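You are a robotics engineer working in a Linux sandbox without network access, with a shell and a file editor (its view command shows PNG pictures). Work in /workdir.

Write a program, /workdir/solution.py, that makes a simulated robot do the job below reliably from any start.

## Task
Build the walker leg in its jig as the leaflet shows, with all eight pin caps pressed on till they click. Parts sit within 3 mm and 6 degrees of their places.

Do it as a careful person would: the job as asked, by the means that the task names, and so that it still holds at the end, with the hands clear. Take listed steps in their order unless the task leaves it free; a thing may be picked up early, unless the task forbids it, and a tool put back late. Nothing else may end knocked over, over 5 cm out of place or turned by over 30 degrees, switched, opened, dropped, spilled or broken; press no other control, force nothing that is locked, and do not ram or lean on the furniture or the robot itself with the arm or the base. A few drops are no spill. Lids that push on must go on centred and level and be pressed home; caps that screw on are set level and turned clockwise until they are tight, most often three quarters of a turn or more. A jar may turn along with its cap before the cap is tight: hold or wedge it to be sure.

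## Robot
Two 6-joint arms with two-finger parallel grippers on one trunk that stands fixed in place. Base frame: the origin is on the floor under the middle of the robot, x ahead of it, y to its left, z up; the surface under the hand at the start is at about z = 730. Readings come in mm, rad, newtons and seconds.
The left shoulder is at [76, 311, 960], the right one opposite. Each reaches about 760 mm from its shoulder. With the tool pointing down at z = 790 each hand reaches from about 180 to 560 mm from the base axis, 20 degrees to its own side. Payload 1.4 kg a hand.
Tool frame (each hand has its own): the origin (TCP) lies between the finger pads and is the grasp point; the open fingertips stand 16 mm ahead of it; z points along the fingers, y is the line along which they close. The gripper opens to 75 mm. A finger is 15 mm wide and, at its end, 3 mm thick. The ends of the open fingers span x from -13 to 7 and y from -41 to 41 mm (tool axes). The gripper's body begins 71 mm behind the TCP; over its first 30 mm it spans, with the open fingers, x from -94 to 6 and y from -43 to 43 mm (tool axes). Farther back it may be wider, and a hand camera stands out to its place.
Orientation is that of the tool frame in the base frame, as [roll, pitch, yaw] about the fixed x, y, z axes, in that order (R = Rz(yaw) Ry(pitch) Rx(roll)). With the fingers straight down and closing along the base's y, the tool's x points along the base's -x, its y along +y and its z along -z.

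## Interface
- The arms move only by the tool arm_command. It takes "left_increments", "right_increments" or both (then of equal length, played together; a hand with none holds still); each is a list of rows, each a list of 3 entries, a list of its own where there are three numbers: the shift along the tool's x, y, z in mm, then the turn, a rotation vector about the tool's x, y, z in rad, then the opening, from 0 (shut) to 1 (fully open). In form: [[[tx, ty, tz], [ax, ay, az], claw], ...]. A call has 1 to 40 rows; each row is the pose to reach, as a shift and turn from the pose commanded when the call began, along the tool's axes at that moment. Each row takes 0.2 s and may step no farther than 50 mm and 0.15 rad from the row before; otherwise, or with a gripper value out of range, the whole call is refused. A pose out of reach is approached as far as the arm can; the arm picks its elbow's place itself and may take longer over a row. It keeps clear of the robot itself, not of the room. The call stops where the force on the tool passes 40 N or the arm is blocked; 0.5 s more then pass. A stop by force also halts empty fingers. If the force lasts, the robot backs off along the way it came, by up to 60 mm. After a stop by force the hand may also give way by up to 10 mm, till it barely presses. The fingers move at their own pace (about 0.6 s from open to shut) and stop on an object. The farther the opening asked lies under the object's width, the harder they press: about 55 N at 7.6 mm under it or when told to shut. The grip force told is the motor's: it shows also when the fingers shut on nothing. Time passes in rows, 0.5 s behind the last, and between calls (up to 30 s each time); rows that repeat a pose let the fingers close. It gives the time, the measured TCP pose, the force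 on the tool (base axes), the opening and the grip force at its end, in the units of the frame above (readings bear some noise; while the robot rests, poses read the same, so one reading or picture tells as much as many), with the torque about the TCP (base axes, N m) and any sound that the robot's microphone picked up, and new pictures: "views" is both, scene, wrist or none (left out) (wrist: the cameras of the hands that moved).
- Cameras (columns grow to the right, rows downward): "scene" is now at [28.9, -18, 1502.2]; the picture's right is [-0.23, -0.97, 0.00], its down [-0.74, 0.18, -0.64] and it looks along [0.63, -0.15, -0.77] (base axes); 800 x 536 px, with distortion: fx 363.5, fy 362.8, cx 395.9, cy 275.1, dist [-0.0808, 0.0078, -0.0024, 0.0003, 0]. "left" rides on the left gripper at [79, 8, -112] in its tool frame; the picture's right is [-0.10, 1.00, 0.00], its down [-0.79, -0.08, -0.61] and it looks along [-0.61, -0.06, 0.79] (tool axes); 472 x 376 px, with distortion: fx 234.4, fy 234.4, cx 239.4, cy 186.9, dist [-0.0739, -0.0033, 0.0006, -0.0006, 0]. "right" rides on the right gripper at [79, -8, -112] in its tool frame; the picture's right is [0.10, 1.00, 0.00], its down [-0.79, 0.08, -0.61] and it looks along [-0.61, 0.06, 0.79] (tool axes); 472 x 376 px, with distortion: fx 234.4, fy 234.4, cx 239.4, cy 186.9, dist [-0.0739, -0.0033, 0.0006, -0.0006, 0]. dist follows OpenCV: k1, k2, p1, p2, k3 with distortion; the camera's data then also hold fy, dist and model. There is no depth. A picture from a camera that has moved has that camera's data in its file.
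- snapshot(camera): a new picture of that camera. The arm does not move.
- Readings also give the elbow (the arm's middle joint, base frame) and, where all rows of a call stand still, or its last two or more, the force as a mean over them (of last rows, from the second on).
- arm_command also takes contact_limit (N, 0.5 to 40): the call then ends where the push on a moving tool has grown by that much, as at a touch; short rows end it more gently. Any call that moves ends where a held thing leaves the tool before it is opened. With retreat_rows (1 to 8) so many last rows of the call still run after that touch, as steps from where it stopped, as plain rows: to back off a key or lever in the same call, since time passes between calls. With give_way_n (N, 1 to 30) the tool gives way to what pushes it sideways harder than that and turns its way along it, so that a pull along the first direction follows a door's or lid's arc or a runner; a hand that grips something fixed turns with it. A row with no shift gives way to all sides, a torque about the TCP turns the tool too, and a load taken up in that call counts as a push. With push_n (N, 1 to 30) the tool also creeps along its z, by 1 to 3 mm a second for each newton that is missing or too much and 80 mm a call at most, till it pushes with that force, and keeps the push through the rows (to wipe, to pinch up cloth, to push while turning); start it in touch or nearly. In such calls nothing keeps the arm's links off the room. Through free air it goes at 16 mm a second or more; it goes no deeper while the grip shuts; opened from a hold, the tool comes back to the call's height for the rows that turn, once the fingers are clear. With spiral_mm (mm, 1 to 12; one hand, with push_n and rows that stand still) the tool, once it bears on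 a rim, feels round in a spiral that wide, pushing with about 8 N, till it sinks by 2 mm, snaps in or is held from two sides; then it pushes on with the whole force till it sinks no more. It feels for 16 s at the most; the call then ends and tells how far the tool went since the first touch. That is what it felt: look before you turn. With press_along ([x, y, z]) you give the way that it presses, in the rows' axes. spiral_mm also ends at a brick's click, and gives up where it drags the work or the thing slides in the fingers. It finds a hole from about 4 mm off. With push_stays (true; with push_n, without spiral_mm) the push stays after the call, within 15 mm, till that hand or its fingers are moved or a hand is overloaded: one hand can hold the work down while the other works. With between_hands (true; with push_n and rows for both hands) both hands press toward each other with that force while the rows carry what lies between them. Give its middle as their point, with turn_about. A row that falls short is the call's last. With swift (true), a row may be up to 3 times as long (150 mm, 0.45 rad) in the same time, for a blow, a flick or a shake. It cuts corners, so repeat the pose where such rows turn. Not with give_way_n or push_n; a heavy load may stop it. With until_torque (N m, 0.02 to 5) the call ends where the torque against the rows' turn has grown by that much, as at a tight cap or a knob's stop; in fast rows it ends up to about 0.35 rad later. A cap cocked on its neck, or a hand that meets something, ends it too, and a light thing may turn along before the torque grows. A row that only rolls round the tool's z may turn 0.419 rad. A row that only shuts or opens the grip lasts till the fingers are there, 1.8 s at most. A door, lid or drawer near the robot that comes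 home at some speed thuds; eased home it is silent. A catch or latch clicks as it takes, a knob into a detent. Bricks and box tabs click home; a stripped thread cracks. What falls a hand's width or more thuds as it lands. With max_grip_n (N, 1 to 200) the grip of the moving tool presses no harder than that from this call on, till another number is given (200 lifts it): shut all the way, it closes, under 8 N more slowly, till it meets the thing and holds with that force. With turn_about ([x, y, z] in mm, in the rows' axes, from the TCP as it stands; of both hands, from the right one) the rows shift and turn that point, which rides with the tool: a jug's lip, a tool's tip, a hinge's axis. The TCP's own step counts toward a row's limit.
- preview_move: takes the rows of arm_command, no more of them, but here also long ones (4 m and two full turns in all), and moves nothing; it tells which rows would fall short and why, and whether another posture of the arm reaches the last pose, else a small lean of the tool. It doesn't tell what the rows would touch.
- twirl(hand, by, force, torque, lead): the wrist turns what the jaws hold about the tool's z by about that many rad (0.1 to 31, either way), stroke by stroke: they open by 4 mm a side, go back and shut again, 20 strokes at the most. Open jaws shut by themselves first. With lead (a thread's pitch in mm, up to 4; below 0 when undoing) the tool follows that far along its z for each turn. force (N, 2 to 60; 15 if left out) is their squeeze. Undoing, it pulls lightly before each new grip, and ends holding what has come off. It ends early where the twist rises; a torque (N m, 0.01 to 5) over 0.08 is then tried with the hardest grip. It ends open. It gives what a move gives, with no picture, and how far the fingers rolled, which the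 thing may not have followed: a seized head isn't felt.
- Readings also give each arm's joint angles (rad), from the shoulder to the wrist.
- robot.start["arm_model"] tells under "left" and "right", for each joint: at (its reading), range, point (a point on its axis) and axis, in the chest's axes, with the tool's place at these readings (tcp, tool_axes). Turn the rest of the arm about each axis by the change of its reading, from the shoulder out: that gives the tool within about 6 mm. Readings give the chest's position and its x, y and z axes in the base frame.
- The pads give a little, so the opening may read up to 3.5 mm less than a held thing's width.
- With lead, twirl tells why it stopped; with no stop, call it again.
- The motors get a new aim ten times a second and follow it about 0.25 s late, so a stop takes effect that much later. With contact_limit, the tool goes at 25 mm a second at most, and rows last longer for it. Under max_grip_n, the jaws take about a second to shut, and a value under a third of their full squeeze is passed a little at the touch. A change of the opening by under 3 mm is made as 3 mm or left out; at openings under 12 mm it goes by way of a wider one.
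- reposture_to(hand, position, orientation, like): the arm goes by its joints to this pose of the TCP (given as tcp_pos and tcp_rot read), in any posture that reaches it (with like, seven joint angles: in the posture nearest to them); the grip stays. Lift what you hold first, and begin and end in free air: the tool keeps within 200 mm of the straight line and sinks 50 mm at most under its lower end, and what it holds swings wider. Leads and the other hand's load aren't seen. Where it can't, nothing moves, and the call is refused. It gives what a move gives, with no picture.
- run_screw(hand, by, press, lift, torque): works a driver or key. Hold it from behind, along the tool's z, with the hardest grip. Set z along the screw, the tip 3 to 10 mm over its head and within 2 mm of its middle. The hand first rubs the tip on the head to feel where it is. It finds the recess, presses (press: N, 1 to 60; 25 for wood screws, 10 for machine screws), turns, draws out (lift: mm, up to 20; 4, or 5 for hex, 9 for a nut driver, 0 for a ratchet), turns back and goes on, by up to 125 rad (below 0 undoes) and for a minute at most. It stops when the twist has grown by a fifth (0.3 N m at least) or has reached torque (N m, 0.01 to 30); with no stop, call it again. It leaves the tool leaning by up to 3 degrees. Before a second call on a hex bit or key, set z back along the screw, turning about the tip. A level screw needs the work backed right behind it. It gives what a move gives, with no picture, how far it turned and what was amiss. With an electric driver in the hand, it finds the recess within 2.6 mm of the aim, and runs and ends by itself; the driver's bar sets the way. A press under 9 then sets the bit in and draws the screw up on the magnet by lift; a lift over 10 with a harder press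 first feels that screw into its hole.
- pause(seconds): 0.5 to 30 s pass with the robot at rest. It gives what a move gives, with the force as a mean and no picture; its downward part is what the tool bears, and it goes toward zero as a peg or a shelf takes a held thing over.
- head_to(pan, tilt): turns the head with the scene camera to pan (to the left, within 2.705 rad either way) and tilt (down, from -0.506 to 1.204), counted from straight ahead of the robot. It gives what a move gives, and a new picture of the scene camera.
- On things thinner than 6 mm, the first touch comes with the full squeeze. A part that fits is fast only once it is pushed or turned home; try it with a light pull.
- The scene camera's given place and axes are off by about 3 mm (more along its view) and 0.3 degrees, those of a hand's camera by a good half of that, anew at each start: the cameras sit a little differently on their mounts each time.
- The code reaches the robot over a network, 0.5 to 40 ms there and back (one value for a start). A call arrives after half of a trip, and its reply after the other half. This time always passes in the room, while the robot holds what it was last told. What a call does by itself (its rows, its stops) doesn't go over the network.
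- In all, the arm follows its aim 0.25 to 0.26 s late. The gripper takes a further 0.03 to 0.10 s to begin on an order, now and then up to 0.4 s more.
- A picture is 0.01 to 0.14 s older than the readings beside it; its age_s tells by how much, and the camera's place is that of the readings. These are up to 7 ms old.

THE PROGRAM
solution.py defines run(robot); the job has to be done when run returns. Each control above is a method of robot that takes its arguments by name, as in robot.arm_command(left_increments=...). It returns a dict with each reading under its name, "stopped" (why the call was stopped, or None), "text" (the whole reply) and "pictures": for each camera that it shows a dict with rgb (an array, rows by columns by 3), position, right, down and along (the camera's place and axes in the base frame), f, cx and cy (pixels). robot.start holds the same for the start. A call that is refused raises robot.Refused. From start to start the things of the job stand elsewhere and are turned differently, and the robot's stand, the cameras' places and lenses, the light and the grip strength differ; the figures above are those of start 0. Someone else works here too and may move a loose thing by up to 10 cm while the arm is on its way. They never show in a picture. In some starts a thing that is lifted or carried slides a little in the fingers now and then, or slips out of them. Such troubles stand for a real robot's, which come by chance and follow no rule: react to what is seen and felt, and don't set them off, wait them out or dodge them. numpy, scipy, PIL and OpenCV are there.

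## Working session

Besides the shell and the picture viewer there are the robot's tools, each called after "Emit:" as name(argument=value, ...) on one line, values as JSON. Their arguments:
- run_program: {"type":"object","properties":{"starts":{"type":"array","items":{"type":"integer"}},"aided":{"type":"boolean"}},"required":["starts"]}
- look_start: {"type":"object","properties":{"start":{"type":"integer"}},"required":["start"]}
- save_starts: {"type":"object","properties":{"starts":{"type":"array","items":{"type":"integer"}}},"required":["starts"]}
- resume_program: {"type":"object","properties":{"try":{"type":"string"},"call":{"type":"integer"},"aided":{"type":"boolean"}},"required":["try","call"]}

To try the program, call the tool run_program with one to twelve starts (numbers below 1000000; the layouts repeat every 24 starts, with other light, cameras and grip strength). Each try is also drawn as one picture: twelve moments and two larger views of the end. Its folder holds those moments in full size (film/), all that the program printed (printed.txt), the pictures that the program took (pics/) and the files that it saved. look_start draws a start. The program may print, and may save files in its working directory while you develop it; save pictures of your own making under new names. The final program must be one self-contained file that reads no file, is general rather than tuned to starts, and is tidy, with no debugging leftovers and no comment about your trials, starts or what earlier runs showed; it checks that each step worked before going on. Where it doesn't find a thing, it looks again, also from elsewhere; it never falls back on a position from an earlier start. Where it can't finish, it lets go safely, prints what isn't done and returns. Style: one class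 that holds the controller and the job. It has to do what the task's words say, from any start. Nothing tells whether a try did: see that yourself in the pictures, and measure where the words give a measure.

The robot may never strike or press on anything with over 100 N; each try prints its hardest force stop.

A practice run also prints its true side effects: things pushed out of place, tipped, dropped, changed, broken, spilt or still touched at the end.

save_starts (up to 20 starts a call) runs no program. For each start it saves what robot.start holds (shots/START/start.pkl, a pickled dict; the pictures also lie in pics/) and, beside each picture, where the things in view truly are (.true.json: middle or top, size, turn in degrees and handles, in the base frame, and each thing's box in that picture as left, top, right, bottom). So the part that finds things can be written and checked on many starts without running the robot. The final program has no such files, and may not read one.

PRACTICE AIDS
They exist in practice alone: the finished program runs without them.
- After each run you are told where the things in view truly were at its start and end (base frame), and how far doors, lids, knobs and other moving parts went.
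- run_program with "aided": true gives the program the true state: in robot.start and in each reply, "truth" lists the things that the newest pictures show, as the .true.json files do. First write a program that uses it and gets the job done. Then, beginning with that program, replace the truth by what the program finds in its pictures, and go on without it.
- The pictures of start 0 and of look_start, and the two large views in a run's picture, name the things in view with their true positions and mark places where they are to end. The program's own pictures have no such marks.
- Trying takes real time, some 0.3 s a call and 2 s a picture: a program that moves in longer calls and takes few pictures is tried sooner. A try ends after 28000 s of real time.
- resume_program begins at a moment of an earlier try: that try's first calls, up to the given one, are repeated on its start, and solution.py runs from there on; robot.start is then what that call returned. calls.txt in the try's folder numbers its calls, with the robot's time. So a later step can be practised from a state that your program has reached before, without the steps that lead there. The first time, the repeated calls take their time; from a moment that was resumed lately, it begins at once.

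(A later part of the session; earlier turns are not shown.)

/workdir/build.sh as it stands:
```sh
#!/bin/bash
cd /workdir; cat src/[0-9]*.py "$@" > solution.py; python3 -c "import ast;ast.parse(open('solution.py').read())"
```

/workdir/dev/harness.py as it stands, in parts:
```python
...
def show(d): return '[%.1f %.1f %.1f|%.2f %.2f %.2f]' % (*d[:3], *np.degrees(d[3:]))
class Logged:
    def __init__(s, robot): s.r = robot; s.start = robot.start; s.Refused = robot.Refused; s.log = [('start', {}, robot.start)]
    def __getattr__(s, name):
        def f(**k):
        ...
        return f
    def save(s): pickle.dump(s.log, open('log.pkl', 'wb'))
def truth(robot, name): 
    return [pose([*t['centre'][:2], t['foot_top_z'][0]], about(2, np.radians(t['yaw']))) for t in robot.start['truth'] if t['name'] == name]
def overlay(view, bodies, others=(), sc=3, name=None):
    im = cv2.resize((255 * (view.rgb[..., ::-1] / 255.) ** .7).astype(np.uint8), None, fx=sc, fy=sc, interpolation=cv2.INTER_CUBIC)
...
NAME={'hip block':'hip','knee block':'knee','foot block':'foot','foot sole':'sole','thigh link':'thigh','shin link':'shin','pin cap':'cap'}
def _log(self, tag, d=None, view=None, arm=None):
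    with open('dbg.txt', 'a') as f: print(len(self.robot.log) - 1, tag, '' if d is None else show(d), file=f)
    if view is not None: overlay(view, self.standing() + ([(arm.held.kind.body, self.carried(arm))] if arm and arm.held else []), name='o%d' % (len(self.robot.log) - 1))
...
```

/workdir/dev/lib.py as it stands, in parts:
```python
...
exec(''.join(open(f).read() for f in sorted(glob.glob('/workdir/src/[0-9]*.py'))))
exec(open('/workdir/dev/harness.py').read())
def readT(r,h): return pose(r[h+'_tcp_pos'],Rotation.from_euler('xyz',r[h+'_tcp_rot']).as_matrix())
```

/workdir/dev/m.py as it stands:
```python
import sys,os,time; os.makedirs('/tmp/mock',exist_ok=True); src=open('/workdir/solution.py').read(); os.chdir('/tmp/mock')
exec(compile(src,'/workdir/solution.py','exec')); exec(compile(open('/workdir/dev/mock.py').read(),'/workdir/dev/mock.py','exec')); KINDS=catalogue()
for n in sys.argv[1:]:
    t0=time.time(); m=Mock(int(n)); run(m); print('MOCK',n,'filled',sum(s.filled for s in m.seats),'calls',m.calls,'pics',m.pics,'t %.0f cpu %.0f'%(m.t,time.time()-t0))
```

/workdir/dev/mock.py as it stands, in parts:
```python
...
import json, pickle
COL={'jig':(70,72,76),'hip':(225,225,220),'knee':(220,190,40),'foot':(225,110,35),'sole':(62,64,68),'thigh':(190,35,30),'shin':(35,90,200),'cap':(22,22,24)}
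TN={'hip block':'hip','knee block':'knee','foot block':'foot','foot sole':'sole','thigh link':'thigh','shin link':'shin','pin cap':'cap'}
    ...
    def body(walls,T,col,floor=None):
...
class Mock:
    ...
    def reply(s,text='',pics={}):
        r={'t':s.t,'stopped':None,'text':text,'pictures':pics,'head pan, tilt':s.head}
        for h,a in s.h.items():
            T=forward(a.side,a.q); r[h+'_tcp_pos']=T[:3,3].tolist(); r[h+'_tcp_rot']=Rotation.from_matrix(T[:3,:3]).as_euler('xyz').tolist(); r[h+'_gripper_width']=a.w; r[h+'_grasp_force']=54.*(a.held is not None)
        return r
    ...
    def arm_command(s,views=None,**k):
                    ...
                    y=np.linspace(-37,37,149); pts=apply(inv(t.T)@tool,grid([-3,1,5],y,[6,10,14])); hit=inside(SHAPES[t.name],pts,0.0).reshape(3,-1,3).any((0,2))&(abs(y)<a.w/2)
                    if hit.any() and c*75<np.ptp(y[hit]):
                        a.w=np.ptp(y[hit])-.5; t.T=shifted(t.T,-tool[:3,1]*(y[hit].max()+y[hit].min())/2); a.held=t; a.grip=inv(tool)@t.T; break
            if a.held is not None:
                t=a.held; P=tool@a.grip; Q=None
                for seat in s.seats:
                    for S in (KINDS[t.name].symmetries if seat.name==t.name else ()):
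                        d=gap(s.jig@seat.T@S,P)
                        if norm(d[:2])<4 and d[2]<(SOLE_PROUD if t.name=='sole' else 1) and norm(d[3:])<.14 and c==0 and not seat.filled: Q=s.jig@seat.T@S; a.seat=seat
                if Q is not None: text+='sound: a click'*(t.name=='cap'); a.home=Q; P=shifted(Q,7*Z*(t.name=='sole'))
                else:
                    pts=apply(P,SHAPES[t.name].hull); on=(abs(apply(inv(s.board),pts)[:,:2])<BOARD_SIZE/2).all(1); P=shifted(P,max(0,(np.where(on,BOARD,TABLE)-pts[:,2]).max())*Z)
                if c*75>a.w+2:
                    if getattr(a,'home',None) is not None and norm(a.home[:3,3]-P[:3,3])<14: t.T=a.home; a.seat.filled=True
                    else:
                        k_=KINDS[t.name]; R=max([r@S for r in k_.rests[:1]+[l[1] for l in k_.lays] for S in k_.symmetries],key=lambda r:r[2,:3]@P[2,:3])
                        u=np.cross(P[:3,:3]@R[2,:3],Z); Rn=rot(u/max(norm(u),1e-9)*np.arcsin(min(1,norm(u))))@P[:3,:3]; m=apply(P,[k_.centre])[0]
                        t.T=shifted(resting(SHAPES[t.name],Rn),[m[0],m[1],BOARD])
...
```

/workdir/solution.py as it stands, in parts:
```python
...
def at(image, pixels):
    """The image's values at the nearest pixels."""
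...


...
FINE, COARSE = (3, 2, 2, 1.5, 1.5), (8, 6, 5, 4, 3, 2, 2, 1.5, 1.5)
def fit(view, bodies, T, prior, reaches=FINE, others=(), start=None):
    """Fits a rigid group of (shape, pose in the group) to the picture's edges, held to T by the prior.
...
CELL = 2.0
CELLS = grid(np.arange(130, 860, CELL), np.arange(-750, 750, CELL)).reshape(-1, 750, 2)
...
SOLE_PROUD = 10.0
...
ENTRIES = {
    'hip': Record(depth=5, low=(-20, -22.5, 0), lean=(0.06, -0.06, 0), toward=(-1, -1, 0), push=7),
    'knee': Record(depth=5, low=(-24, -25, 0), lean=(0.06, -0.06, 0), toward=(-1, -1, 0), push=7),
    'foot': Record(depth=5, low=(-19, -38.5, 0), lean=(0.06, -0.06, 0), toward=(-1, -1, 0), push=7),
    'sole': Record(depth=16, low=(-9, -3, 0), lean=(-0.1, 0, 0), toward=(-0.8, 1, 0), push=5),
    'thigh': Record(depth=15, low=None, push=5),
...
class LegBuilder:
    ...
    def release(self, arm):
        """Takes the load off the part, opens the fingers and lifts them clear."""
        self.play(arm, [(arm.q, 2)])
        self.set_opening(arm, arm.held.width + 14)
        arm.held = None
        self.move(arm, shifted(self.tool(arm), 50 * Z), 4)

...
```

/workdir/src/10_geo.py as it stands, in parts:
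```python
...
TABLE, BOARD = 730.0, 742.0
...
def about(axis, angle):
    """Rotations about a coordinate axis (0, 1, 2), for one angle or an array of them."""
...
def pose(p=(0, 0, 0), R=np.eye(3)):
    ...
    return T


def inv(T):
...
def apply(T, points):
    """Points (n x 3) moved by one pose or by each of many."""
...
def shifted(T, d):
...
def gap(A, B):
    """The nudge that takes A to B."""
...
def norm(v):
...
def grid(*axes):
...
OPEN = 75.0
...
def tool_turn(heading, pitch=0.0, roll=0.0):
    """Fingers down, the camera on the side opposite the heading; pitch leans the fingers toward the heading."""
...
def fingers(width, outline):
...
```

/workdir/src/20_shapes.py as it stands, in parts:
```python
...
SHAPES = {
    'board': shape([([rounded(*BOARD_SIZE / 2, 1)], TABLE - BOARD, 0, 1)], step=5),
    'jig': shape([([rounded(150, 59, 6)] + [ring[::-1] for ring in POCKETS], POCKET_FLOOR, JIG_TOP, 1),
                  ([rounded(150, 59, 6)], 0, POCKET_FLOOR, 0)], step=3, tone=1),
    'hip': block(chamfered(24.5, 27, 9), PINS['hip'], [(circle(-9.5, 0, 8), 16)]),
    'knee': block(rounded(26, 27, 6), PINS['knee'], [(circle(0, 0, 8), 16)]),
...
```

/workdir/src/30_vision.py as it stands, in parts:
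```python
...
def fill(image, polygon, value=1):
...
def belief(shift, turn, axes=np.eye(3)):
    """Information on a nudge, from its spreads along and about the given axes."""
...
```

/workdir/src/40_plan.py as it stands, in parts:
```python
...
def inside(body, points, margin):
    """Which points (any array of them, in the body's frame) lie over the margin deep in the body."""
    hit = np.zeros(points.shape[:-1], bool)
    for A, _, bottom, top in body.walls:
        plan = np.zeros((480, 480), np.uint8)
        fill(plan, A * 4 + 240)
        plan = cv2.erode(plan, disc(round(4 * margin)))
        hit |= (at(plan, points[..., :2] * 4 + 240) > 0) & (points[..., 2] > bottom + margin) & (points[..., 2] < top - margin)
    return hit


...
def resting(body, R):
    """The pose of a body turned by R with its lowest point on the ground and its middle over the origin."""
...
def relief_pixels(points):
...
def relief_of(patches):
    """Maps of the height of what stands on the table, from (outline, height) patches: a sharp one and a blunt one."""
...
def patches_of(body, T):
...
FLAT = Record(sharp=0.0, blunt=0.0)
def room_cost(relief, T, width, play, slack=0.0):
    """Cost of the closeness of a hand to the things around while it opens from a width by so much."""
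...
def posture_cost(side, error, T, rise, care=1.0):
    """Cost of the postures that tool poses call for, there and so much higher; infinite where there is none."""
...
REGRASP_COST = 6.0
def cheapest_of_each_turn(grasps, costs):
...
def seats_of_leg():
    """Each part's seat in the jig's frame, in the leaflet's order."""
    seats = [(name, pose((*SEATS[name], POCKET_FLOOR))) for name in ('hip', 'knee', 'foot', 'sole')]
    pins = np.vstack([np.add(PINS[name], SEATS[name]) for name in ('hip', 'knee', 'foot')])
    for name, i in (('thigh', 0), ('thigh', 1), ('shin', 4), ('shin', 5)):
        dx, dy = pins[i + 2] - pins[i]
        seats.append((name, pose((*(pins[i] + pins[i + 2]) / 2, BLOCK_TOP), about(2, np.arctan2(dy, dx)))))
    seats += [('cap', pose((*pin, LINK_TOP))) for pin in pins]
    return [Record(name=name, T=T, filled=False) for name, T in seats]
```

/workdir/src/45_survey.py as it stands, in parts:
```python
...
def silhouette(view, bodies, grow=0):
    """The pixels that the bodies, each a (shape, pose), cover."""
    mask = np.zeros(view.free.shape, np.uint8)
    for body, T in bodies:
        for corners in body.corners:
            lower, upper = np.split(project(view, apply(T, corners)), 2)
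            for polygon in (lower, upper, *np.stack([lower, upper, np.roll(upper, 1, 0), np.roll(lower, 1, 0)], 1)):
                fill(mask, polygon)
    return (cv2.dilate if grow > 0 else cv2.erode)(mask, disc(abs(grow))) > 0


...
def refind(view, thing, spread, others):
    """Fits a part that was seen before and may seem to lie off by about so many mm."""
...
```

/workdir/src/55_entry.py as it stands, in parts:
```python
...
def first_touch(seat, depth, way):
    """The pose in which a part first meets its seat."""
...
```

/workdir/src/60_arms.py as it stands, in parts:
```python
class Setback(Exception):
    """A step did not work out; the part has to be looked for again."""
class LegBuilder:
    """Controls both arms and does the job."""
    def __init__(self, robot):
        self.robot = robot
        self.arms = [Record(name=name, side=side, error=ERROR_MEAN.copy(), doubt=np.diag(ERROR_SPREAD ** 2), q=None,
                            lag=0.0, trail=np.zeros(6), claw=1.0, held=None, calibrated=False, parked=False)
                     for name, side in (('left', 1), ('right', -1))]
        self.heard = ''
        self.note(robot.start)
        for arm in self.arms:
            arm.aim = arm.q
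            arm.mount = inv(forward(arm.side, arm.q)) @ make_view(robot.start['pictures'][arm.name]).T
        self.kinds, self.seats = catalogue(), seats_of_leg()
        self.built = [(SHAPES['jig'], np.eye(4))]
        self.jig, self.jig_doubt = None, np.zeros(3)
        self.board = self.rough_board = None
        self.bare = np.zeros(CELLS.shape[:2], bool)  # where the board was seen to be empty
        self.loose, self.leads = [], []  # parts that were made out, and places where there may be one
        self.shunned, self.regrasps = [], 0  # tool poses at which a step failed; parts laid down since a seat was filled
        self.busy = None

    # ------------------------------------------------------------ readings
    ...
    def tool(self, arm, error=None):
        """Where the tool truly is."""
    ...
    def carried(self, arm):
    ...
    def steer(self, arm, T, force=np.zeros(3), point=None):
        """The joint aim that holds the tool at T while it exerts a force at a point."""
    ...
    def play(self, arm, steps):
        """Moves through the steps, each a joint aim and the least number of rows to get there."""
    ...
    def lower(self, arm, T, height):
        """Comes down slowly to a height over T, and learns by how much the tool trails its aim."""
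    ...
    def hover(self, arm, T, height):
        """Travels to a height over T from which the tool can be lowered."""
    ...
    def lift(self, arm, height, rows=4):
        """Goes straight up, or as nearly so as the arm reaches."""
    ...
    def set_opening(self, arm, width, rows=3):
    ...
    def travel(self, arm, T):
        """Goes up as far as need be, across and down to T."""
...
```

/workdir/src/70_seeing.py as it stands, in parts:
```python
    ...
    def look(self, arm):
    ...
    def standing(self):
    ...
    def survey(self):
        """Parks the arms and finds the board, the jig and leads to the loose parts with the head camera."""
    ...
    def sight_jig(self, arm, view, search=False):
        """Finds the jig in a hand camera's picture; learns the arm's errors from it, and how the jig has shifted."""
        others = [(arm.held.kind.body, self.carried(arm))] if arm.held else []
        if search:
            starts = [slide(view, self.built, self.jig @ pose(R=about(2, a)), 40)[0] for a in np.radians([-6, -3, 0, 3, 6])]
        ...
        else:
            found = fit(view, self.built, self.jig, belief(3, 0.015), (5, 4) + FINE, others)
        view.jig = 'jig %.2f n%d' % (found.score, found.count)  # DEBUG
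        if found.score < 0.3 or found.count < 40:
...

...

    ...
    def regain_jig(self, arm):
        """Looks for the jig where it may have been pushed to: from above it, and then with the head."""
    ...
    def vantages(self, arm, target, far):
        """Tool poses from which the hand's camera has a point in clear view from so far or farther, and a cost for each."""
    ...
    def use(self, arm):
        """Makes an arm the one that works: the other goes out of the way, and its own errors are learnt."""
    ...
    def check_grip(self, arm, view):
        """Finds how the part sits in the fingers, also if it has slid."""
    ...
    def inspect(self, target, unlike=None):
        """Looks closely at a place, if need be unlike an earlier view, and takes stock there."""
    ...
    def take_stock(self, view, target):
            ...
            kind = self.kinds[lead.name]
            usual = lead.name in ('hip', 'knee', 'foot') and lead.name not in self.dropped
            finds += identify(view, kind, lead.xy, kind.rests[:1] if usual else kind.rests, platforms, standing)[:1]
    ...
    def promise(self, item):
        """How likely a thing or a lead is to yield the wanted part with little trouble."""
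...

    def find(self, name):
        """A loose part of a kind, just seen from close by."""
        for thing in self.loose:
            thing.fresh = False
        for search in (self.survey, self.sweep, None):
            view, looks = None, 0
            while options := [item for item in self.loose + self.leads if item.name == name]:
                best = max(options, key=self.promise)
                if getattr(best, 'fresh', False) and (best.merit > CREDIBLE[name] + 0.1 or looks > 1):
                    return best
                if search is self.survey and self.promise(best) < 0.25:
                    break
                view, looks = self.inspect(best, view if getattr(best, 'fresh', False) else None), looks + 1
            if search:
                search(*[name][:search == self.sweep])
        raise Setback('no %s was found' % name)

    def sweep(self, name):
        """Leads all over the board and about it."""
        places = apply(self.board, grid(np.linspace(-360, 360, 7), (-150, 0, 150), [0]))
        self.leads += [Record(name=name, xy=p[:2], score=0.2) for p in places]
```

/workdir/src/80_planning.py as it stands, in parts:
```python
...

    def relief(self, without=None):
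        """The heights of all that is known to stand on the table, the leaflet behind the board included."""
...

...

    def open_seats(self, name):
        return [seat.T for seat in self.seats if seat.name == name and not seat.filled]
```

```bash
cd /workdir && python3 - <<'E'
p='src/70_seeing.py'; s=open(p).read()
s=s[:s.index("    def find(self, name):")]+'''    def find(self, name):
        """A loose part of a kind, just seen from close by. Looks at what is known, then with the head, then all over the board."""
        for thing in self.loose:
            thing.fresh = False
        for stage in ('known', 'head', 'sweep'):
            if stage == 'head':
                self.survey()
                self.upset.add(name)
            if stage == 'sweep':
                places = apply(self.board, grid(np.linspace(-360, 360, 7), (-150, 0, 150), [0]))
                self.leads += [Record(name=name, xy=p[:2], score=0.2) for p in places]
            view, looks = None, 0
            while options := [item for item in self.loose + self.leads if item.name == name]:
                best = max(options, key=self.promise)
                fresh = getattr(best, 'fresh', False)
                if fresh and (best.merit > CREDIBLE[name] + 0.1 or looks > 2):
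                    return best
                if stage == 'known' and self.promise(best) < 0.2:
                    break
                view, looks = self.inspect(best, view if fresh else None), looks + 1
        raise Setback('no %s was found' % name)
'''
s=s.replace("lead.name not in self.dropped","lead.name not in self.upset")
open(p,'w').write(s)

p='src/60_arms.py'; s=open(p).read()
s=s.replace("        self.busy = None\n","        self.upset = set()  # kinds of which a part may lie any way up\n        self.busy = None\n")
open(p,'w').write(s)

p='src/80_planning.py'; s=open(p).read()
s=s[:s.index("    def relief(")]+'''    def open_seats(self, name):
        return [seat for seat in self.seats if seat.name == name and not seat.filled]

    def relief(self, without=None, floor=0.0):
        """The heights of all that stands on the table. What is beside and behind the board, as the leaflet, is taken to be tall."""
        def box(x, y):
            return grid(x, y)[[0, 2, 3, 1]]

        if self.board is None:
            return relief_of([(box((150, 950), (-750, 750)), BOARD + 50)])
        bodies = [(SHAPES['board'], self.board), *self.standing(), *[(thing.kind.body, thing.T) for thing in self.loose if thing is not without]]
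        patches = [patch for body, T in bodies for patch in patches_of(body, T)]
        parts = np.vstack([apply(thing.T, thing.kind.body.hull) for thing in self.loose] + [self.board[:3, 3]])
        back = max(patches[0][0][:, 0].max() + 45, parts[:, 0].max() + 18)
        for side in (1, -1):
            edge = max((side * patches[0][0][:, 1]).max() + 70, (side * parts[:, 1]).max() + 35)
            patches.append((box((150, 950), (side * edge, side * 750)), TABLE + 40))
        patches += [(box((back + rise / 5, 950), (-750, 750)), TABLE + rise + 20) for rise in range(0, 240, 20)]
        return relief_of(patches + [(box((150, 950), (-750, 750)), floor)] * (floor > 0))

    def grasp_costs(self, arm, relief, places, grasps, widths, rise, play, care=1.0, slack=0.0):
        """For each grasp, its least cost over the places that the part may have, and the number of that place."""
        T = places[:, None] @ grasps
        cost = posture_cost(arm.side, arm.error, T, rise, care)
        cost[T[..., 2, 3] - 16 * np.abs(T[..., 2, 2]) + slack < TABLE] = np.inf
        k = np.nonzero(np.isfinite(cost))
        T = T[k]
        cost[k] += room_cost(relief, T, widths[k[1]], play, slack)
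        for bad in self.shunned:
            cost[k] += 2.5 * np.exp(((T[:, :3, :3] * bad[:3, :3]).sum((1, 2)) - 3) / 0.3 - (norm(T[:, :3, 3] - bad[:3, 3]) / 25) ** 2)
        return cost.min(0), cost.argmin(0)

    def homes(self, kind):
        """All the poses in the jig's frame that a part of a kind may still be given, and the seat of each."""
        pairs = [(seat.T @ S, seat) for seat in self.open_seats(kind.name) for S in kind.symmetries]
        return np.array([T for T, _ in pairs]), [seat for _, seat in pairs]

    def goal_costs(self, arm, relief, kind, grasps, widths):
        places = shifted(self.jig @ self.homes(kind)[0], SOLE_PROUD * Z * (kind.name == 'sole'))
        return self.grasp_costs(arm, relief, places, grasps, widths, 45, 10, 1.5, 3.0 if arm.held else 0.0)

    def spots(self, relief, kind):
        """Poses on the board, in several turns, round which there is room for a part."""
        p = grid(np.arange(260, 620, 20), np.arange(-340, 341, 20), [BOARD])
        free = self.bare & (np.abs(at(relief.sharp, relief_pixels(CELLS)) - BOARD) < 0.5)
        room = CELL * at(cv2.distanceTransform(np.uint8(free), cv2.DIST_L2, 3), (p[:, 1::-1] - CELLS[0, 0, ::-1]) / CELL)
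        p = p[room > min(kind.radius + (30 if kind.name == 'cap' else 10), room.max() - 6)]
        return pose(p[::len(p) // 30 + 1, None], about(2, np.arange(24) * np.pi / 12)).reshape(-1, 4, 4)

    def route(self, kind, holds, relief):
        """Chooses among the holds (arm, grasps, widths, costs) and says where the part goes next, or gives None.

        The plan holds the arm, the number of the grasp, and either a seat and the part's pose in the jig's frame
        or no seat and the pose in which the part is laid down to be gripped anew.
        """
        best, detour = Record(cost=np.inf), REGRASP_COST * (1 + self.regrasps)
        homes, seats = self.homes(kind)
        for arm, grasps, widths, costs in holds:
            cost, k = self.goal_costs(arm, relief, kind, grasps, widths)
            i = (cost + costs).argmin()
            if cost[i] + costs[i] < best.cost:
                best = Record(cost=cost[i] + costs[i], arm=arm, index=i, place=homes[k[i]], seat=seats[k[i]])
        if best.cost < detour + min(hold[3].min() for hold in holds):
            return best
        spots = self.spots(relief, kind)
        finals = [(arm, kind.costs + self.goal_costs(arm, relief, kind, kind.grasps, kind.widths)[0]) for arm in self.arms]

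        def at_spots(arm, attitude, grasps, widths, costs, play, slack=0.0):
            """The cheapest grasp at each spot, and its cost."""
            costs = costs + room_cost(FLAT, attitude @ grasps, widths, play, slack)
            few = cheapest_of_each_turn(grasps, costs)
            if not len(few):
                return np.zeros(len(spots), int), np.full(len(spots), np.inf)
            cost = posture_cost(arm.side, arm.error, spots[:, None] @ (attitude @ grasps[few]), 45) + costs[few]
            return few[cost.argmin(1)], cost.min(1)

        onward = {}
        for release, rest, penalty in kind.lays:
            key = rest.tobytes()
            if key not in onward:
                ahead = np.min([at_spots(arm, rest @ S, kind.grasps, kind.widths, costs, 18)[1]
                                for arm, costs in finals for S in kind.symmetries[:1 if kind.name == 'cap' else None]], 0)
                onward[key] = np.minimum(ahead, 30 + 10 * (rest[2, 2] < 0.5) + norm(spots[:, :2, 3] - [380, 0]) / 50)
            for arm, grasps, widths, costs in holds:
                raised, slack = shifted(release, 1.5 * Z), 3.0 if arm.held else 0.0
                index, cost = at_spots(arm, raised, grasps, widths, costs, 7, slack)
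                cost += onward[key] + penalty + detour
                for j in np.argsort(cost)[:40]:
                    if cost[j] >= best.cost:
                        break
                    if np.isfinite(room_cost(relief, spots[j] @ raised @ grasps[index[j]], widths[index[j]], 7, slack)):
                        best = Record(cost=cost[j], arm=arm, index=index[j], place=spots[j] @ raised, rest=spots[j] @ rest, seat=None)
        return best if best.cost < np.inf else None

    def plan_pick(self, thing):
        """The route for a loose part, with the tool's pose on it and the width between the fingers."""
        kind, relief, holds, tools = thing.kind, self.relief(thing), [], {}
        for arm in self.arms:
            places = thing.T @ kind.symmetries
            cost, place = self.grasp_costs(arm, relief, places, kind.grasps, kind.widths, 40, 14)
            k = np.flatnonzero(np.isfinite(cost))
            if len(k):
                holds.append((arm, kind.grasps[k], kind.widths[k], cost[k] + kind.costs[k] + 0.7 * (arm is not self.busy)))
                tools[arm.name] = places[place[k]] @ kind.grasps[k], kind.widths[k]
        plan = self.route(kind, holds, relief) if holds else None
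        if plan:
            plan.tool, plan.width = (a[plan.index] for a in tools[plan.arm.name])
        return plan
'''
open(p,'w').write(s)
E
cat > src/90_steps.py <<'E'

    # ------------------------------------------------------------ handling

    def bear(self, arm, grip, steps, point=(0, 0, 0)):
        """Takes what sits at grip in the hand through steps of (its pose, the force that it exerts at a point of it, rows)."""
        try:
            self.play(arm, [(self.steer(arm, T @ inv(grip), force, apply(T, [point])[0]), rows) for T, force, rows in steps])
        except Setback as setback:  # a stop against the work does no harm, and what came of it is looked at next
            self.log('STOP in bear: %s' % setback)
            self.play(arm, [(arm.q, 2)])

    def confirm_hold(self, arm):
        """Gives the part up as fallen if the fingers no longer have it."""
        held = arm.held
        if abs(arm.width - held.width + 1) > 4.5:
            self.log('width %.1f of %.1f' % (arm.width, held.width))
            self.leads.append(Record(name=held.kind.name, xy=apply(self.carried(arm), [held.kind.centre])[0, :2], score=0.9))
            self.upset.add(held.kind.name)
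            self.release(arm)
            raise Setback('the %s is not in the fingers as it should be' % held.kind.name)

    def pick(self, thing):
        plan = self.plan_pick(thing)
        if plan is None:
            self.shunned.append(thing.T)
            raise Setback('there is no way to take the %s' % thing.name)
        arm, inner = plan.arm, inv(thing.T) @ plan.tool
        self.log('PICK %s %s %s cost %.1f lean %.0f w %.0f %s' % (thing.name, thing.xy.round(), arm.name, plan.cost, np.degrees(np.arccos(min(1, -plan.tool[2, 2]))), plan.width, 'seat' if plan.seat else 'LAY'))
        self.use(arm)
        arm.claw = 1.0
        self.hover(arm, plan.tool, 45)
        self.shunned.append(plan.tool)
        for spread, height in ((5, 14), (2, 0)):
            view = self.look(arm)
            found = refind(view, thing, spread, self.standing())
            self.log('  refind %.2f' % found.merit, gap(thing.T, found.T))
            if found.merit < CREDIBLE[thing.name] - 0.12:
                self.log('', None, view, None, 'lost')
                self.lift(arm, 30)
                raise Setback('the %s is not where it was' % thing.name)
            thing.T, arm.claw = found.T, min(1.0, (plan.width + 18) / OPEN)
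            self.lower(arm, thing.T @ inner, height)
        self.log('  at', gap(thing.T @ inner, self.tool(arm)))
        grip = inv(self.tool(arm)) @ thing.T
        grip[1, 3] = inv(inner)[1, 3]
        self.set_opening(arm, 0, 6)
        self.loose = [other for other in self.loose if other is not thing]
        arm.held = Record(kind=thing.kind, grip=grip, width=plan.width, score=0.65)
        self.confirm_hold(arm)
        self.shunned.pop()
        self.lift(arm, 40)
        self.confirm_hold(arm)
        view = self.look(arm)
        score = self.check_grip(arm, view)
        self.log('  grip %.2f w %.1f' % (score, arm.width), gap(grip, arm.held.grip), view, arm, 'grip')

    def release(self, arm):
        """Takes the load off the part, opens the fingers and lifts them clear."""
        held, arm.held = arm.held, None
        self.play(arm, [(arm.q, 2)])
        self.set_opening(arm, max(held.width, arm.width) + 14, 5)
        self.lift(arm, 50)

    def lay_down(self, arm, plan):
        kind = arm.held.kind
        self.hover(arm, plan.place @ inv(arm.held.grip), 40)
        for height in (10, -3):
            self.check_grip(arm, self.look(arm))
            self.lower(arm, plan.place @ inv(arm.held.grip), height)
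        self.regrasps += 1
        self.loose.append(Record(kind=kind, name=kind.name, T=plan.rest, xy=plan.rest[:2, 3], merit=0.9, fresh=False))
        self.release(arm)

    def deliver(self, arm):
        """Takes the held part to its seat, or to where it can be gripped better."""
        held = arm.held
        plan = self.route(held.kind, [(arm, inv(held.grip)[None], np.array([held.width]), np.zeros(1))], self.relief())
        if plan is None:
            self.put_aside(arm)
        elif plan.seat is None:
            self.log('LAY %s cost %.1f' % (plan.place[:3, 3].round(), plan.cost))
            self.lay_down(arm, plan)
        else:
            self.log('SEAT %s cost %.1f lean %.0f' % (plan.place[:2, 3].round(), plan.cost, np.degrees(np.arccos(min(1, -(plan.place @ inv(held.grip))[2, 2])))))
            self.insert(arm, plan.seat, plan.place)

    def put_aside(self, arm):
        """Sets the held part down, however it is held, on the nearest free spot."""
        kind, T = arm.held.kind, self.carried(arm)
        spots = self.spots(self.relief(), kind)
        places = spots @ resting(kind.body, T[:3, :3])
        place = places[np.minimum(posture_cost(arm.side, arm.error, places @ inv(arm.held.grip), 45), 1e3).argmin()]
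        self.upset.add(kind.name)
        self.log('ASIDE %s' % place[:3, 3].round())
        self.lay_down(arm, Record(place=shifted(place, 1.5 * Z), rest=place))

    # ------------------------------------------------------------ fitting

    def line_up(self, arm, first):
        """Brings the held part to just over a pose in the jig's frame, by sight of both."""
        held = arm.held
        for _ in range(2):
            self.hover(arm, self.jig @ first @ inv(held.grip), 38)
            for height in (13, 5):
                self.lower(arm, self.jig @ first @ inv(held.grip), height)
                self.confirm_hold(arm)
                view = self.look(arm)
                seen = self.sight_jig(arm, view) or self.sight_jig(arm, view, search=True)
                score = self.check_grip(arm, view)
                self.log('  hover %d %s grip %.2f' % (height, view.jig, score), gap(self.jig @ first, self.carried(arm)))
                if not seen and view.matched < 0.3:
                    break
            else:
                return
            self.log('', None, view, arm, 'nojig')
            self.lift(arm, 30)
            self.regain_jig(arm)
        self.shunned.append(self.jig @ first @ inv(held.grip))
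        raise Setback('the jig cannot be seen from over the seat')

    def insert(self, arm, seat, place):
        """Puts the held part into a seat, where it is to have a pose in the jig's frame."""
        held, entry = arm.held, ENTRIES[seat.name]
        firsts = np.array([first_touch(place, entry.depth, way) for way in entry.ways])
        k = (np.minimum(posture_cost(arm.side, arm.error, self.jig @ firsts @ inv(held.grip), 40), 50)
             + [2 * seat.tried.count(i) for i in range(len(firsts))]).argmin()
        seat.tried.append(k)
        self.line_up(arm, firsts[k])
        way, first, home = entry.ways[k], self.jig @ firsts[k], self.jig @ place
        if way is STRAIGHT:
            steps = [(shifted(first, -2 * Z), 0 * Z, 3), (shifted(first, -2 * Z), -1.5 * Z, 2)]
            steps += [(shifted(first, -4 * Z), d - 2 * Z, 2) for d in (X, Y, -X, -Y)] + [(home, -3 * Z, 3)]
        else:
            side, down = home[:3, :3] @ way.toward, shifted(first, -3 * Z)
            within, home = shifted(first, 3.5 * side - 3.5 * Z), shifted(home, max(entry.depth - 9, 0) * Z)
            steps = [(down, 0 * Z, 3), (down, -1.5 * Z, 2), (within, 2.5 * side - 1.5 * Z, 5), (within, 2.5 * side - 1.5 * Z, 1), (home, 1.5 * side - 3 * Z, 5)]
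        self.heard = ''
        self.bear(arm, held.grip, steps + [(home, -entry.push * Z, 3), (home, -entry.push * Z, 1), (home, -2 * Z, 3)], way.low)
        self.jig_doubt = self.jig_doubt + [0.5, 0.5, 1e-5]
        self.confirm_hold(arm)
        view = self.look(arm)
        self.sight_jig(arm, view)
        score = self.check_grip(arm, view)
        off = gap(self.jig @ place, self.carried(arm))
        self.log('  pushed way %d %s grip %.2f' % (k, view.jig, score), off, view, arm, 'in')
        sunk = off[2] < entry.home and norm(off[:2]) < 3.5 and norm(off[3:5]) < 0.05 + 0.08 * (seat.name in ('cap', 'sole'))
        if seat.name == 'cap' and norm(off[:2]) < 3.5 and off[2] < 5.5:
            sunk = self.click(arm, held.grip, self.carried(arm)) or sunk
        if not sunk:
            self.shunned.append(home @ inv(held.grip))
            self.lift(arm, entry.depth + 20)
            raise Setback('the %s did not go in' % seat.name)
        self.release(arm)
        self.secure(arm, seat, place)

    def click(self, arm, grip, T):
        """Presses what sits at grip in the hand, and is now at T, down harder and harder until a cap clicks."""
        for force in CLICK_FORCES:
            if 'snap' not in self.heard:
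                self.bear(arm, grip, [(T, -force * Z, 7), (T, -force * Z, 2), (T, -2 * Z, 5)])
                self.log('  press %d heard %s' % (force, self.heard), gap(T, self.tool(arm) @ grip))
        return 'snap' in self.heard

    def poke(self, arm, point, force):
        """Presses down on a point with the tips of the shut fingers; with no force given, until a cap clicks."""
        tip = pose((1, 0, 16))
        R = tool_turn(*grid(np.arange(24) * np.pi / 12, (-0.15, 0, 0.2, 0.4, 0.6), (-0.2, 0, 0.2)).T)
        T = pose(point, R)
        cost = self.grasp_costs(arm, self.relief(), shifted(T, 6 * Z), inv(tip)[None], np.zeros(1), 40, 0, 2.0)
        T = T[cost[1][0]]
        if cost[0][0] == np.inf:
            return
        arm.claw = 0.0
        self.hover(arm, T @ inv(tip), 35)
        self.lower(arm, T @ inv(tip), 14)
        jig = self.jig
        self.sight_jig(arm, self.look(arm))
        T = self.jig @ inv(jig) @ T
        self.lower(arm, T @ inv(tip), 6)
        self.bear(arm, tip, [(T, -1 * Z, 4), (T, -(force or 4) * Z, 5), (T, -(force or 4) * Z, 2), (T, -2 * Z, 3)])
        self.log('  poked', gap(T, self.tool(arm) @ tip))
        if not force:
            self.click(arm, tip, T)
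        arm.claw = 1.0
        self.lift(arm, 50)

    def judge(self, view, seat, place):
        """Fits a part at its seat; the find tells whether it sits as it should."""
        kind, home = self.kinds[seat.name], self.jig @ place
        starts = [home, shifted(home, 5 * Z)] + [shifted(home, 10 * Z)] * (ENTRIES[seat.name].depth > 10)
        prior = belief((2, 2, 4), 0.01 if seat.name == 'cap' else 0.05)
        fits = [fit(view, [(kind.body, np.eye(4))], T, prior, (4, 3) + FINE, self.standing()) for T in starts]
        found = max(fits, key=lambda f: f.score + 0.04 * (f is fits[0]))
        off = gap(home, found.T)
        self.log('  judge %s %s' % (' '.join('%.2f' % f.score for f in fits), view.jig), off, view, None, 'judge')
        found.there = found.score > CREDIBLE[seat.name] and norm(off[:2]) < 5
        found.seated = found.there and norm(off[:3]) < 2.8 and norm(off[3:]) < 0.06
        return found

    def secure(self, arm, seat, place):
        """Checks a part that was let go in its seat, and presses it home if it needs that."""
        kind, view = self.kinds[seat.name], None
        for attempt in range(3):
            if seat.name != 'cap' or 'snap' not in self.heard:
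                if attempt == 2:
                    T, cost = self.vantages(arm, (self.jig @ place)[:3, 3], 190)
                    self.travel(arm, T[cost.argmin()])
                view = self.look(arm)
                self.sight_jig(arm, view)
                found = self.judge(view, seat, place)
            if 'snap' in self.heard if seat.name == 'cap' else found.seated and (attempt or seat.name != 'sole'):
                seat.filled, self.regrasps = True, 0
                self.built.append((kind.body, place))
                self.log('DONE %s' % seat.name)
                return
            if attempt == 0 and (found.there or seat.name == 'sole'):
                top = (2, -13, 16) if seat.name == 'sole' else kind.centre * [1, 1, 2]
                self.poke(arm, apply(found.T if found.there else self.jig @ place, [top])[0], None if seat.name == 'cap' else 6)
        xy = apply(found.T, [kind.centre])[0, :2]
        self.leads.append(Record(name=seat.name, xy=xy, score=0.9))
        if found.there:
            self.loose.append(Record(kind=kind, name=seat.name, T=found.T, xy=xy, merit=found.score, fresh=False))
        raise Setback('the %s does not sit right' % seat.name)

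    # ------------------------------------------------------------ the job

    def recover(self):
        """After a setback: gets the working hand clear and finds out whether it still has its part."""
        arm = self.busy
        try:
            if arm and arm.held:
                self.set_opening(arm, 0)
                self.confirm_hold(arm)
            if arm and self.tool(arm)[2, 3] < BOARD + 60:
                self.lift(arm, 45)
        except Setback:
            pass

    def step(self, name):
        """One step toward filling a seat of a kind."""
        if self.jig is None:
            self.survey()
        elif self.busy and self.busy.held:
            self.deliver(self.busy)
        else:
            self.pick(self.find(name))

    def build(self):
        """Fills the seats in the leaflet's order; gives up at a kind of part that keeps failing."""
        for name in [seat.name for seat in self.seats]:
            left, setbacks = len(self.open_seats(name)), 0
            while len(self.open_seats(name)) == left:
                if setbacks > 10 or self.regrasps > 6:
                    return
                try:
                    self.step(name)
                except (Setback, self.robot.Refused) as setback:
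                    self.log('SETBACK %s' % setback)
                    setbacks += 1
                    self.recover()

    def finish(self):
        """Sets down whatever is still held, takes the hands away and tells what is not done."""
        for arm in self.arms:
            for action in [self.put_aside] * bool(arm.held) + [self.park]:
                try:
                    action(arm)
                except (Setback, self.robot.Refused):
                    self.recover()
        missing = [seat.name for seat in self.seats if not seat.filled]
        print('Not done: %s.' % ', '.join(missing) if missing else 'The leg is built and all eight caps clicked.')


def run(robot):
    builder = LegBuilder(robot)
    builder.build()
    builder.finish()
E
python3 - <<'E'
p='/workdir/src/40_plan.py'; s=open(p).read()
s=s.replace("Record(name=name, T=T, filled=False)","Record(name=name, T=T, filled=False, tried=[])")
open(p,'w').write(s)
p='/workdir/src/70_seeing.py'; s=open(p).read()
s=s.replace("        view.jig = 'jig %.2f","        view.matched = found.score if found.count >= 40 else 1.0\n        view.jig = 'jig %.2f")
open(p,'w').write(s)
p='/workdir/dev/harness.py'; s=open(p).read()
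s=s[:s.index("def _log(")]+'''def _log(self, tag, d=None, view=None, arm=None, what='v'):
    n = len(self.robot.log) - 1
    if tag:
        with open('dbg.txt', 'a') as f: print(n, tag, '' if d is None else show(d), file=f)
    if view is not None:
        bodies = self.standing() + ([(arm.held.kind.body, self.carried(arm))] if arm and arm.held else []) + [(t.kind.body, t.T) for t in self.loose]
        self.robot.views[n] = dict(T=view.T, free=np.packbits(view.free), what=what, bodies=[([k for k in SHAPES if SHAPES[k] is b][0], T) for b, T in bodies])
if 'LegBuilder' in globals(): LegBuilder.log = _log
'''
s=s.replace("s.log = [('start', {}, robot.start)]","s.log = [('start', {}, robot.start)]; s.views = {}")
s=s.replace("def save(s): pickle.dump(s.log, open('log.pkl', 'wb'))","""def save(s):
        for i, (n, k, r) in enumerate(s.log):
            if r.get('pictures'): s.log[i] = (n, k, dict(r, pictures={c: dict(p, rgb=cv2.imencode('.png', p['rgb'])[1]) for c, p in r['pictures'].items()}))
        pickle.dump((s.log, s.views), open('log.pkl', 'wb'))""")
open(p,'w').write(s)
E
cat > dev/full.py <<'E'


def run(robot):
    robot = Logged(robot); b = LegBuilder(robot); t0 = time.process_time()
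    try:
        b.build(); b.finish()
    except Exception:
        with open('dbg.txt', 'a') as f: traceback.print_exc(file=f)
        print('EXCEPTION')
    b.log('END filled %d cpu %.0f' % (sum(s.filled for s in b.seats), time.process_time() - t0))
    robot.save()
E
./build.sh dev/harness.py dev/full.py; df -h /workdir | tail -1; du -sh runs; sed -i "s/if Q is not None: text+='sound: a click'\*(t.name=='cap');/if Q is not None: text+='sound: a click'*(t.name=='cap' and d[2]<-30);/; s/r={'t':s.t,'stopped':None,/r={'t':s.t,'heard':'snap' if 'click' in text else None,'stopped':None,/" dev/mock.py; grep -n "click" dev/mock.py | cut -c1-220
```

```text
/dev/vda        252G  2.7G   79G   4% /
1.2G	runs
41:        r={'t':s.t,'heard':'snap' if 'click' in text else None,'stopped':None,'text':text,'pictures':pics,'head pan, tilt':s.head}
77:                if Q is not None: text+='sound: a click'*(t.name=='cap' and d[2]<-30); a.home=Q; P=shifted(Q,7*Z*(t.name=='sole'))
```

```bash
cd /workdir && sed -i "s/(t.name=='cap' and d\[2\]<-30)/(t.name=='cap')/" dev/mock.py && rm -f /tmp/mock/dbg.txt; time timeout 550 python3 dev/m.py 1 2>&1 | tail; cut -c1-170 /tmp/mock/dbg.txt | head -70
```

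```text
Not done: thigh, thigh, shin, shin, cap, cap, cap, cap, cap, cap, cap, cap.
MOCK 1 filled 4 calls 274 pics 143 t 587 cpu 96
3 survey cap[ 304. -224.]1.15 cap[ 356. -340.]1.14 cap[ 584. -162.]1.11 cap[542. -68.]1.10 cap[570.  48.]1.10 cap[ 372. -298.]1.09 shin[ 486. -338.]0.99 thigh[446. 348.]0
5 cal left 1 jig 0.63 n686 chi0 
7 cal left 2 jig 0.64 n574 chi0 
9 cal left 3 jig 0.69 n619 chi0 
11 cal left 4 jig 0.78 n525 chi11 
13 cal left 5 jig 0.72 n510 chi3 
16 cal left 6 jig 0.66 n511 chi4 
18 cal left 7 jig 0.67 n432 chi7 
20 cal left 8 jig 0.60 n444 chi2 
22 stock hip [544. 208.] jig 0.49 n22: hip[541. 207.]0.75/0 knee[621. 270.]0.79/0 
22 PICK hip [541. 207.] left cost 0.2 lean 0 w 54 seat 
25   refind 0.74 [0.3 3.1 0.5|-0.42 -0.01 0.32]
27   refind 0.75 [-0.5 -2.5 -0.4|0.04 -0.08 -0.26]
28   at [-0.0 0.0 -0.0|0.00 0.01 0.00]
31   grip 0.73 w 53.0 [0.1 -0.2 0.1|-0.03 0.19 -0.18]
31 SEAT [-102.  -11.] cost 0.0 lean 0 
34   hover 13 jig 0.62 n220 chi8 grip 0.68 [-1.7 -1.4 12.9|-0.98 0.90 0.72]
36   hover 5 jig 0.59 n180 chi1 grip 0.64 [-0.5 -0.1 4.8|-0.34 0.31 0.36]
38   pushed way 2 jig 0.53 n178 chi7 grip 0.68 [-0.1 0.0 0.0|-0.07 -0.02 0.04]
42   judge 0.72 0.73 jig 0.48 n359 chi4 [0.0 -0.1 0.2|-0.37 -0.33 0.10]
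42 DONE hip 
44 stock knee [621. 270.] jig 0.54 n39: knee[620. 271.]0.75/0 foot[557. 348.]0.82/0 
44 PICK knee [620. 271.] left cost 1.9 lean 23 w 54 seat 
46   refind 0.75 [-0.5 -0.6 -0.1|-0.05 0.44 -0.40]
48   refind 0.76 [0.0 2.7 -0.1|-0.08 0.23 0.25]
49   at [-0.0 0.0 -0.0|0.00 0.01 -0.00]
52   grip 0.75 w 53.0 [-0.1 -0.3 0.2|-0.11 0.04 0.01]
52 SEAT [-4. 15.] cost 0.6 lean 23 
55   hover 13 jig 0.79 n295 chi21 grip 0.75 [-2.3 -2.8 12.9|-0.92 0.91 0.84]
57   hover 5 jig 0.77 n302 chi1 grip 0.76 [-0.7 -0.4 4.9|-0.36 0.30 0.29]
59   pushed way 2 jig 0.80 n299 chi4 grip 0.69 [-4.0 4.6 -7.3|1.17 0.67 -0.16]
60 SETBACK the knee did not go in 
62 SEAT [-4. 15.] cost 3.1 lean 23 
65   hover 13 jig 0.79 n318 chi1 grip 0.75 [-0.4 -1.9 12.9|0.85 -0.89 -1.04]
67   hover 5 jig 0.80 n310 chi1 grip 0.76 [0.5 0.2 4.9|0.33 -0.38 -0.28]
69   pushed way 3 jig 0.75 n320 chi0 grip 0.70 [-6.7 5.5 -8.1|1.32 1.38 0.02]
70 SETBACK the knee did not go in 
72 SEAT [-4. 15.] cost 5.6 lean 23 
75   hover 13 jig 0.78 n293 chi0 grip 0.75 [-2.2 -1.7 13.0|0.77 0.03 0.73]
77   hover 5 jig 0.78 n305 chi0 grip 0.76 [-0.4 0.1 4.9|0.39 0.02 0.32]
79   pushed way 0 jig 0.80 n291 chi4 grip 0.69 [-3.0 2.8 -6.7|0.66 0.61 -0.09]
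80 SETBACK the knee did not go in 
82 LAY [520. 280. 744.] cost 6.7 
92 stock knee [520. 280.] jig 0.57 n56 chi4: shin[433. 253.]0.87/0 knee[519. 282.]0.74/0 foot[557. 349.]0.86/0 thigh[448. 351.]0.65/0 
92 PICK knee [519. 282.] left cost 0.7 lean 8 w 52 seat 
94   refind 0.75 [0.9 -2.6 -0.5|0.05 0.17 -0.29]
96   refind 0.76 [-0.1 -0.0 0.2|-0.03 0.17 0.00]
97   at [-0.0 0.0 -0.0|0.00 0.01 0.00]
100   grip 0.74 w 51.5 [-0.0 -0.5 0.1|0.00 0.01 -0.01]
100 SEAT [-4. 15.] cost 0.2 lean 8 
103   hover 13 jig 0.67 n570 chi9 grip 0.76 [-0.8 -0.5 13.1|0.86 -0.74 -1.20]
105   hover 5 jig 0.65 n575 chi1 grip 0.76 [0.2 0.0 4.9|0.28 -0.33 -0.37]
107   pushed way 1 jig 0.61 n599 chi0 grip 0.72 [-0.4 0.1 0.3|-0.10 0.24 -0.15]
111   judge 0.76 0.76 jig 0.56 n736 chi0 [-0.3 0.3 0.7|0.27 -0.12 0.12]
111 DONE knee 
113 stock foot [557. 349.] jig 0.00 n0: thigh[450. 350.]0.84/0 foot[558. 348.]0.85/0 
113 PICK foot [558. 348.] left cost 2.2 lean 22 w 54 seat 
115   refind 0.87 [-0.1 1.6 -0.2|0.18 -0.02 0.51]
117   refind 0.88 [0.2 -2.5 -0.0|0.16 -0.14 -0.27]
118   at [-0.0 -0.0 -0.0|-0.00 0.01 -0.00]
121   grip 0.88 w 53.0 [0.1 -0.3 0.0|0.12 0.10 0.13]
121 SEAT [106.   2.] cost 0.7 lean 23 
125   hover 13 jig 0.58 n171 chi106 grip 0.87 [-2.9 -1.9 12.9|0.90 -0.88 -1.28]
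127   hover 5 jig 0.61 n179 chi98 grip 0.86 [-0.3 0.1 5.0|0.36 -0.33 -0.35]
129   pushed way 0 jig 0.44 n201 chi39 grip 0.76 [-4.3 6.0 -7.0|1.11 0.91 -0.24]
130 SETBACK the foot did not go in 
132 SEAT [106.   2.] cost 3.2 lean 22 
135   hover 13 jig 0.60 n185 chi72 grip 0.87 [1.2 0.6 12.8|1.08 -0.96 0.77]
137   hover 5 jig 0.61 n176 chi75 grip 0.87 [0.4 0.3 4.9|0.39 -0.33 0.38]
139   pushed way 1 jig 0.47 n214 chi84 grip 0.82 [-3.7 7.1 -9.7|1.04 1.25 0.37]
real	1m39.172s
user	1m40.936s
sys	0m1.524s
```

```bash
cd /workdir && sed -i "s/if norm(d\[:2\])<4 and d\[2\]/if norm(d[:2])<12 and d[2]/; s/norm(d\[3:\])<.14/norm(d[3:])<.2/" dev/mock.py && rm -f /tmp/mock/dbg.txt; time timeout 570 python3 dev/m.py 1 2>&1 | tail; grep -v "^[0-9]*  " /tmp/mock/dbg.txt | cut -c1-150 | grep -v " cal \|stock" | head -80
```

```text
Not done: thigh, thigh, shin, shin, cap, cap, cap, cap, cap, cap, cap, cap.
MOCK 1 filled 4 calls 244 pics 151 t 572 cpu 189
3 survey cap[ 304. -224.]1.15 cap[ 356. -340.]1.14 cap[ 584. -160.]1.10 cap[570.  48.]1.10 cap[542. -68.]1.10 cap[ 372. -298.]1.09 shin[ 486. -338.]0.
22 PICK hip [540. 207.] left cost 0.2 lean 0 w 54 seat 
31 SEAT [-102.  -11.] cost 0.0 lean 0 
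42 DONE hip 
44 PICK knee [621. 272.] left cost 2.0 lean 23 w 54 seat 
52 SEAT [-4. 15.] cost 0.6 lean 23 
63 DONE knee 
65 PICK foot [557. 349.] left cost 2.2 lean 22 w 54 seat 
73 SEAT [106.   2.] cost 0.7 lean 23 
85 DONE foot 
89 survey cap[ 304. -224.]1.15 cap[ 356. -340.]1.14 cap[ 584. -162.]1.10 cap[ 372. -298.]1.09 shin[ 486. -338.]0.99 thigh[448. 350.]0.99 thigh[344. 10
158 SETBACK no sole was found 
160 survey sole[610. -12.]0.93 cap[592. -14.]0.54 sole[ 364. -322.]0.42 cap[632.  -0.]0.37 sole[568. -46.]0.34 sole[596.  48.]0.32 sole[572.  48.]0.32
210 SETBACK no sole was found 
212 survey sole[610. -12.]0.93 cap[592. -14.]0.52 sole[ 364. -322.]0.42 cap[632.  -0.]0.36 sole[568. -46.]0.34 sole[ 572. -158.]0.32 sole[596.  48.]0.
241 PICK sole [610. -11.] right cost 4.5 lean 37 w 18 seat 
249 SEAT [126.   2.] cost 1.6 lean 37 
267 DONE sole 
270 PICK thigh [343. 112.] left cost 0.6 lean 0 w 14 seat 
276 width 6.5 of 14.0 
279 SETBACK the thigh is not in the fingers as it should be 
281 PICK thigh [449. 352.] left cost 0.7 lean 0 w 14 seat 
287 width 7.0 of 14.0 
290 SETBACK the thigh is not in the fingers as it should be 
292 PICK thigh [450. 349.] left cost 2.8 lean 0 w 14 seat 
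298 width 7.0 of 14.0 
301 SETBACK the thigh is not in the fingers as it should be 
303 PICK thigh [340. 110.] right cost 2.4 lean 0 w 14 seat 
310 width 7.0 of 14.0 
313 SETBACK the thigh is not in the fingers as it should be 
316 PICK thigh [338. 110.] left cost 2.6 lean 0 w 14 seat 
322 width 7.0 of 14.0 
325 SETBACK the thigh is not in the fingers as it should be 
327 PICK thigh [453. 347.] left cost 4.8 lean 0 w 14 seat 
333 width 6.5 of 14.0 
336 SETBACK the thigh is not in the fingers as it should be 
338 PICK thigh [454. 344.] left cost 5.7 lean 0 w 14 seat 
344 width 7.0 of 14.0 
347 SETBACK the thigh is not in the fingers as it should be 
349 PICK thigh [335. 109.] left cost 4.6 lean 0 w 14 seat 
355 width 6.5 of 14.0 
358 SETBACK the thigh is not in the fingers as it should be 
360 PICK thigh [456. 343.] left cost 6.3 lean 30 w 14 seat 
366 width 6.5 of 14.0 
369 SETBACK the thigh is not in the fingers as it should be 
371 PICK thigh [332. 107.] right cost 4.1 lean 0 w 14 seat 
378 width 6.5 of 14.0 
381 SETBACK the thigh is not in the fingers as it should be 
383 survey thigh[456. 338.]0.99 thigh[330. 102.]0.99 
385 PICK thigh [330. 107.] left cost 5.3 lean 0 w 14 seat 
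391 width 7.5 of 14.0 
394 SETBACK the thigh is not in the fingers as it should be 
395 END filled 4 cpu 187 
real	3m12.398s
user	3m14.355s
sys	0m1.625s
```

```bash
cd /workdir && python3 - <<'E'
p='src/40_plan.py'; s=open(p).read()
s=s.replace('''    for A, _, bottom, top in body.walls:
        plan = np.zeros((480, 480), np.uint8)
        fill(plan, A * 4 + 240)
''','''    for corners in body.corners:
        plan, bottom, top = np.zeros((480, 480), np.uint8), corners[0, 2], corners[-1, 2]
        fill(plan, corners[:len(corners) // 2, :2] * 4 + 240)
''')
open(p,'w').write(s)
E
./build.sh dev/harness.py dev/full.py; rm -f /tmp/mock/dbg.txt; sed -i "s/'sole':(62,64,68)/'sole':(72,72,72)/" dev/mock.py; time timeout 570 python3 dev/m.py 5 2>&1 | tail; grep -v "^[0-9]*  " /tmp/mock/dbg.txt | cut -c1-100 | grep -v " cal \|stock" | tail -60
```

```text
3 survey cap[ 524. -412.]1.10 cap[ 342. -396.]1.10 cap[ 496. -146.]1.10 cap[ 316. -334.]1.09 cap[ 26
22 PICK hip [440. 118.] left cost 0.2 lean 1 w 54 seat 
30 SEAT [-102.  -11.] cost 0.0 lean 0 
41 DONE hip 
43 PICK knee [553. 127.] left cost 1.7 lean 15 w 54 seat 
51 SEAT [-4. 15.] cost 0.4 lean 15 
62 DONE knee 
64 PICK foot [546.  13.] right cost 3.7 lean 30 w 54 seat 
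89 SEAT [106.   2.] cost 1.0 lean 30 
100 DONE foot 
108 survey cap[ 496. -146.]1.10 thigh[418. 272.]0.99 shin[270. 140.]0.99 thigh[334. 240.]0.99 sole[ 
159 SETBACK no sole was found 
161 survey sole[ 428. -376.]0.98 cap[ 404. -340.]0.53 sole[ 304. -218.]0.48 sole[ 268. -362.]0.37 so
212 SETBACK no sole was found 
214 survey sole[ 428. -376.]0.99 cap[ 404. -340.]0.53 sole[ 304. -216.]0.48 sole[ 268. -360.]0.36 so
265 SETBACK no sole was found 
267 survey sole[ 428. -376.]0.98 sole[ 304. -218.]0.48 cap[ 440. -406.]0.37 sole[ 268. -362.]0.36 so
320 SETBACK no sole was found 
322 survey sole[ 428. -376.]0.99 cap[ 404. -340.]0.52 sole[ 304. -218.]0.48 sole[ 268. -368.]0.36 so
373 SETBACK no sole was found 
375 survey sole[ 428. -376.]0.99 cap[ 402. -340.]0.52 sole[ 304. -218.]0.48 sole[ 268. -366.]0.36 so
428 SETBACK no sole was found 
430 survey sole[ 428. -376.]0.98 cap[ 404. -340.]0.52 sole[ 304. -216.]0.48 sole[ 268. -364.]0.36 so
483 SETBACK no sole was found 
485 survey sole[ 428. -376.]0.98 cap[ 404. -340.]0.52 sole[ 304. -218.]0.48 sole[ 268. -362.]0.36 so
536 SETBACK no sole was found 
538 survey sole[ 428. -376.]0.99 sole[ 304. -218.]0.48 sole[ 268. -362.]0.37 cap[ 440. -406.]0.35 so
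589 SETBACK no sole was found 
591 survey sole[ 428. -376.]0.99 cap[ 404. -340.]0.52 sole[ 304. -218.]0.49 sole[ 268. -366.]0.35 so
real	9m30.012s
user	9m32.086s
sys	0m2.206s
```

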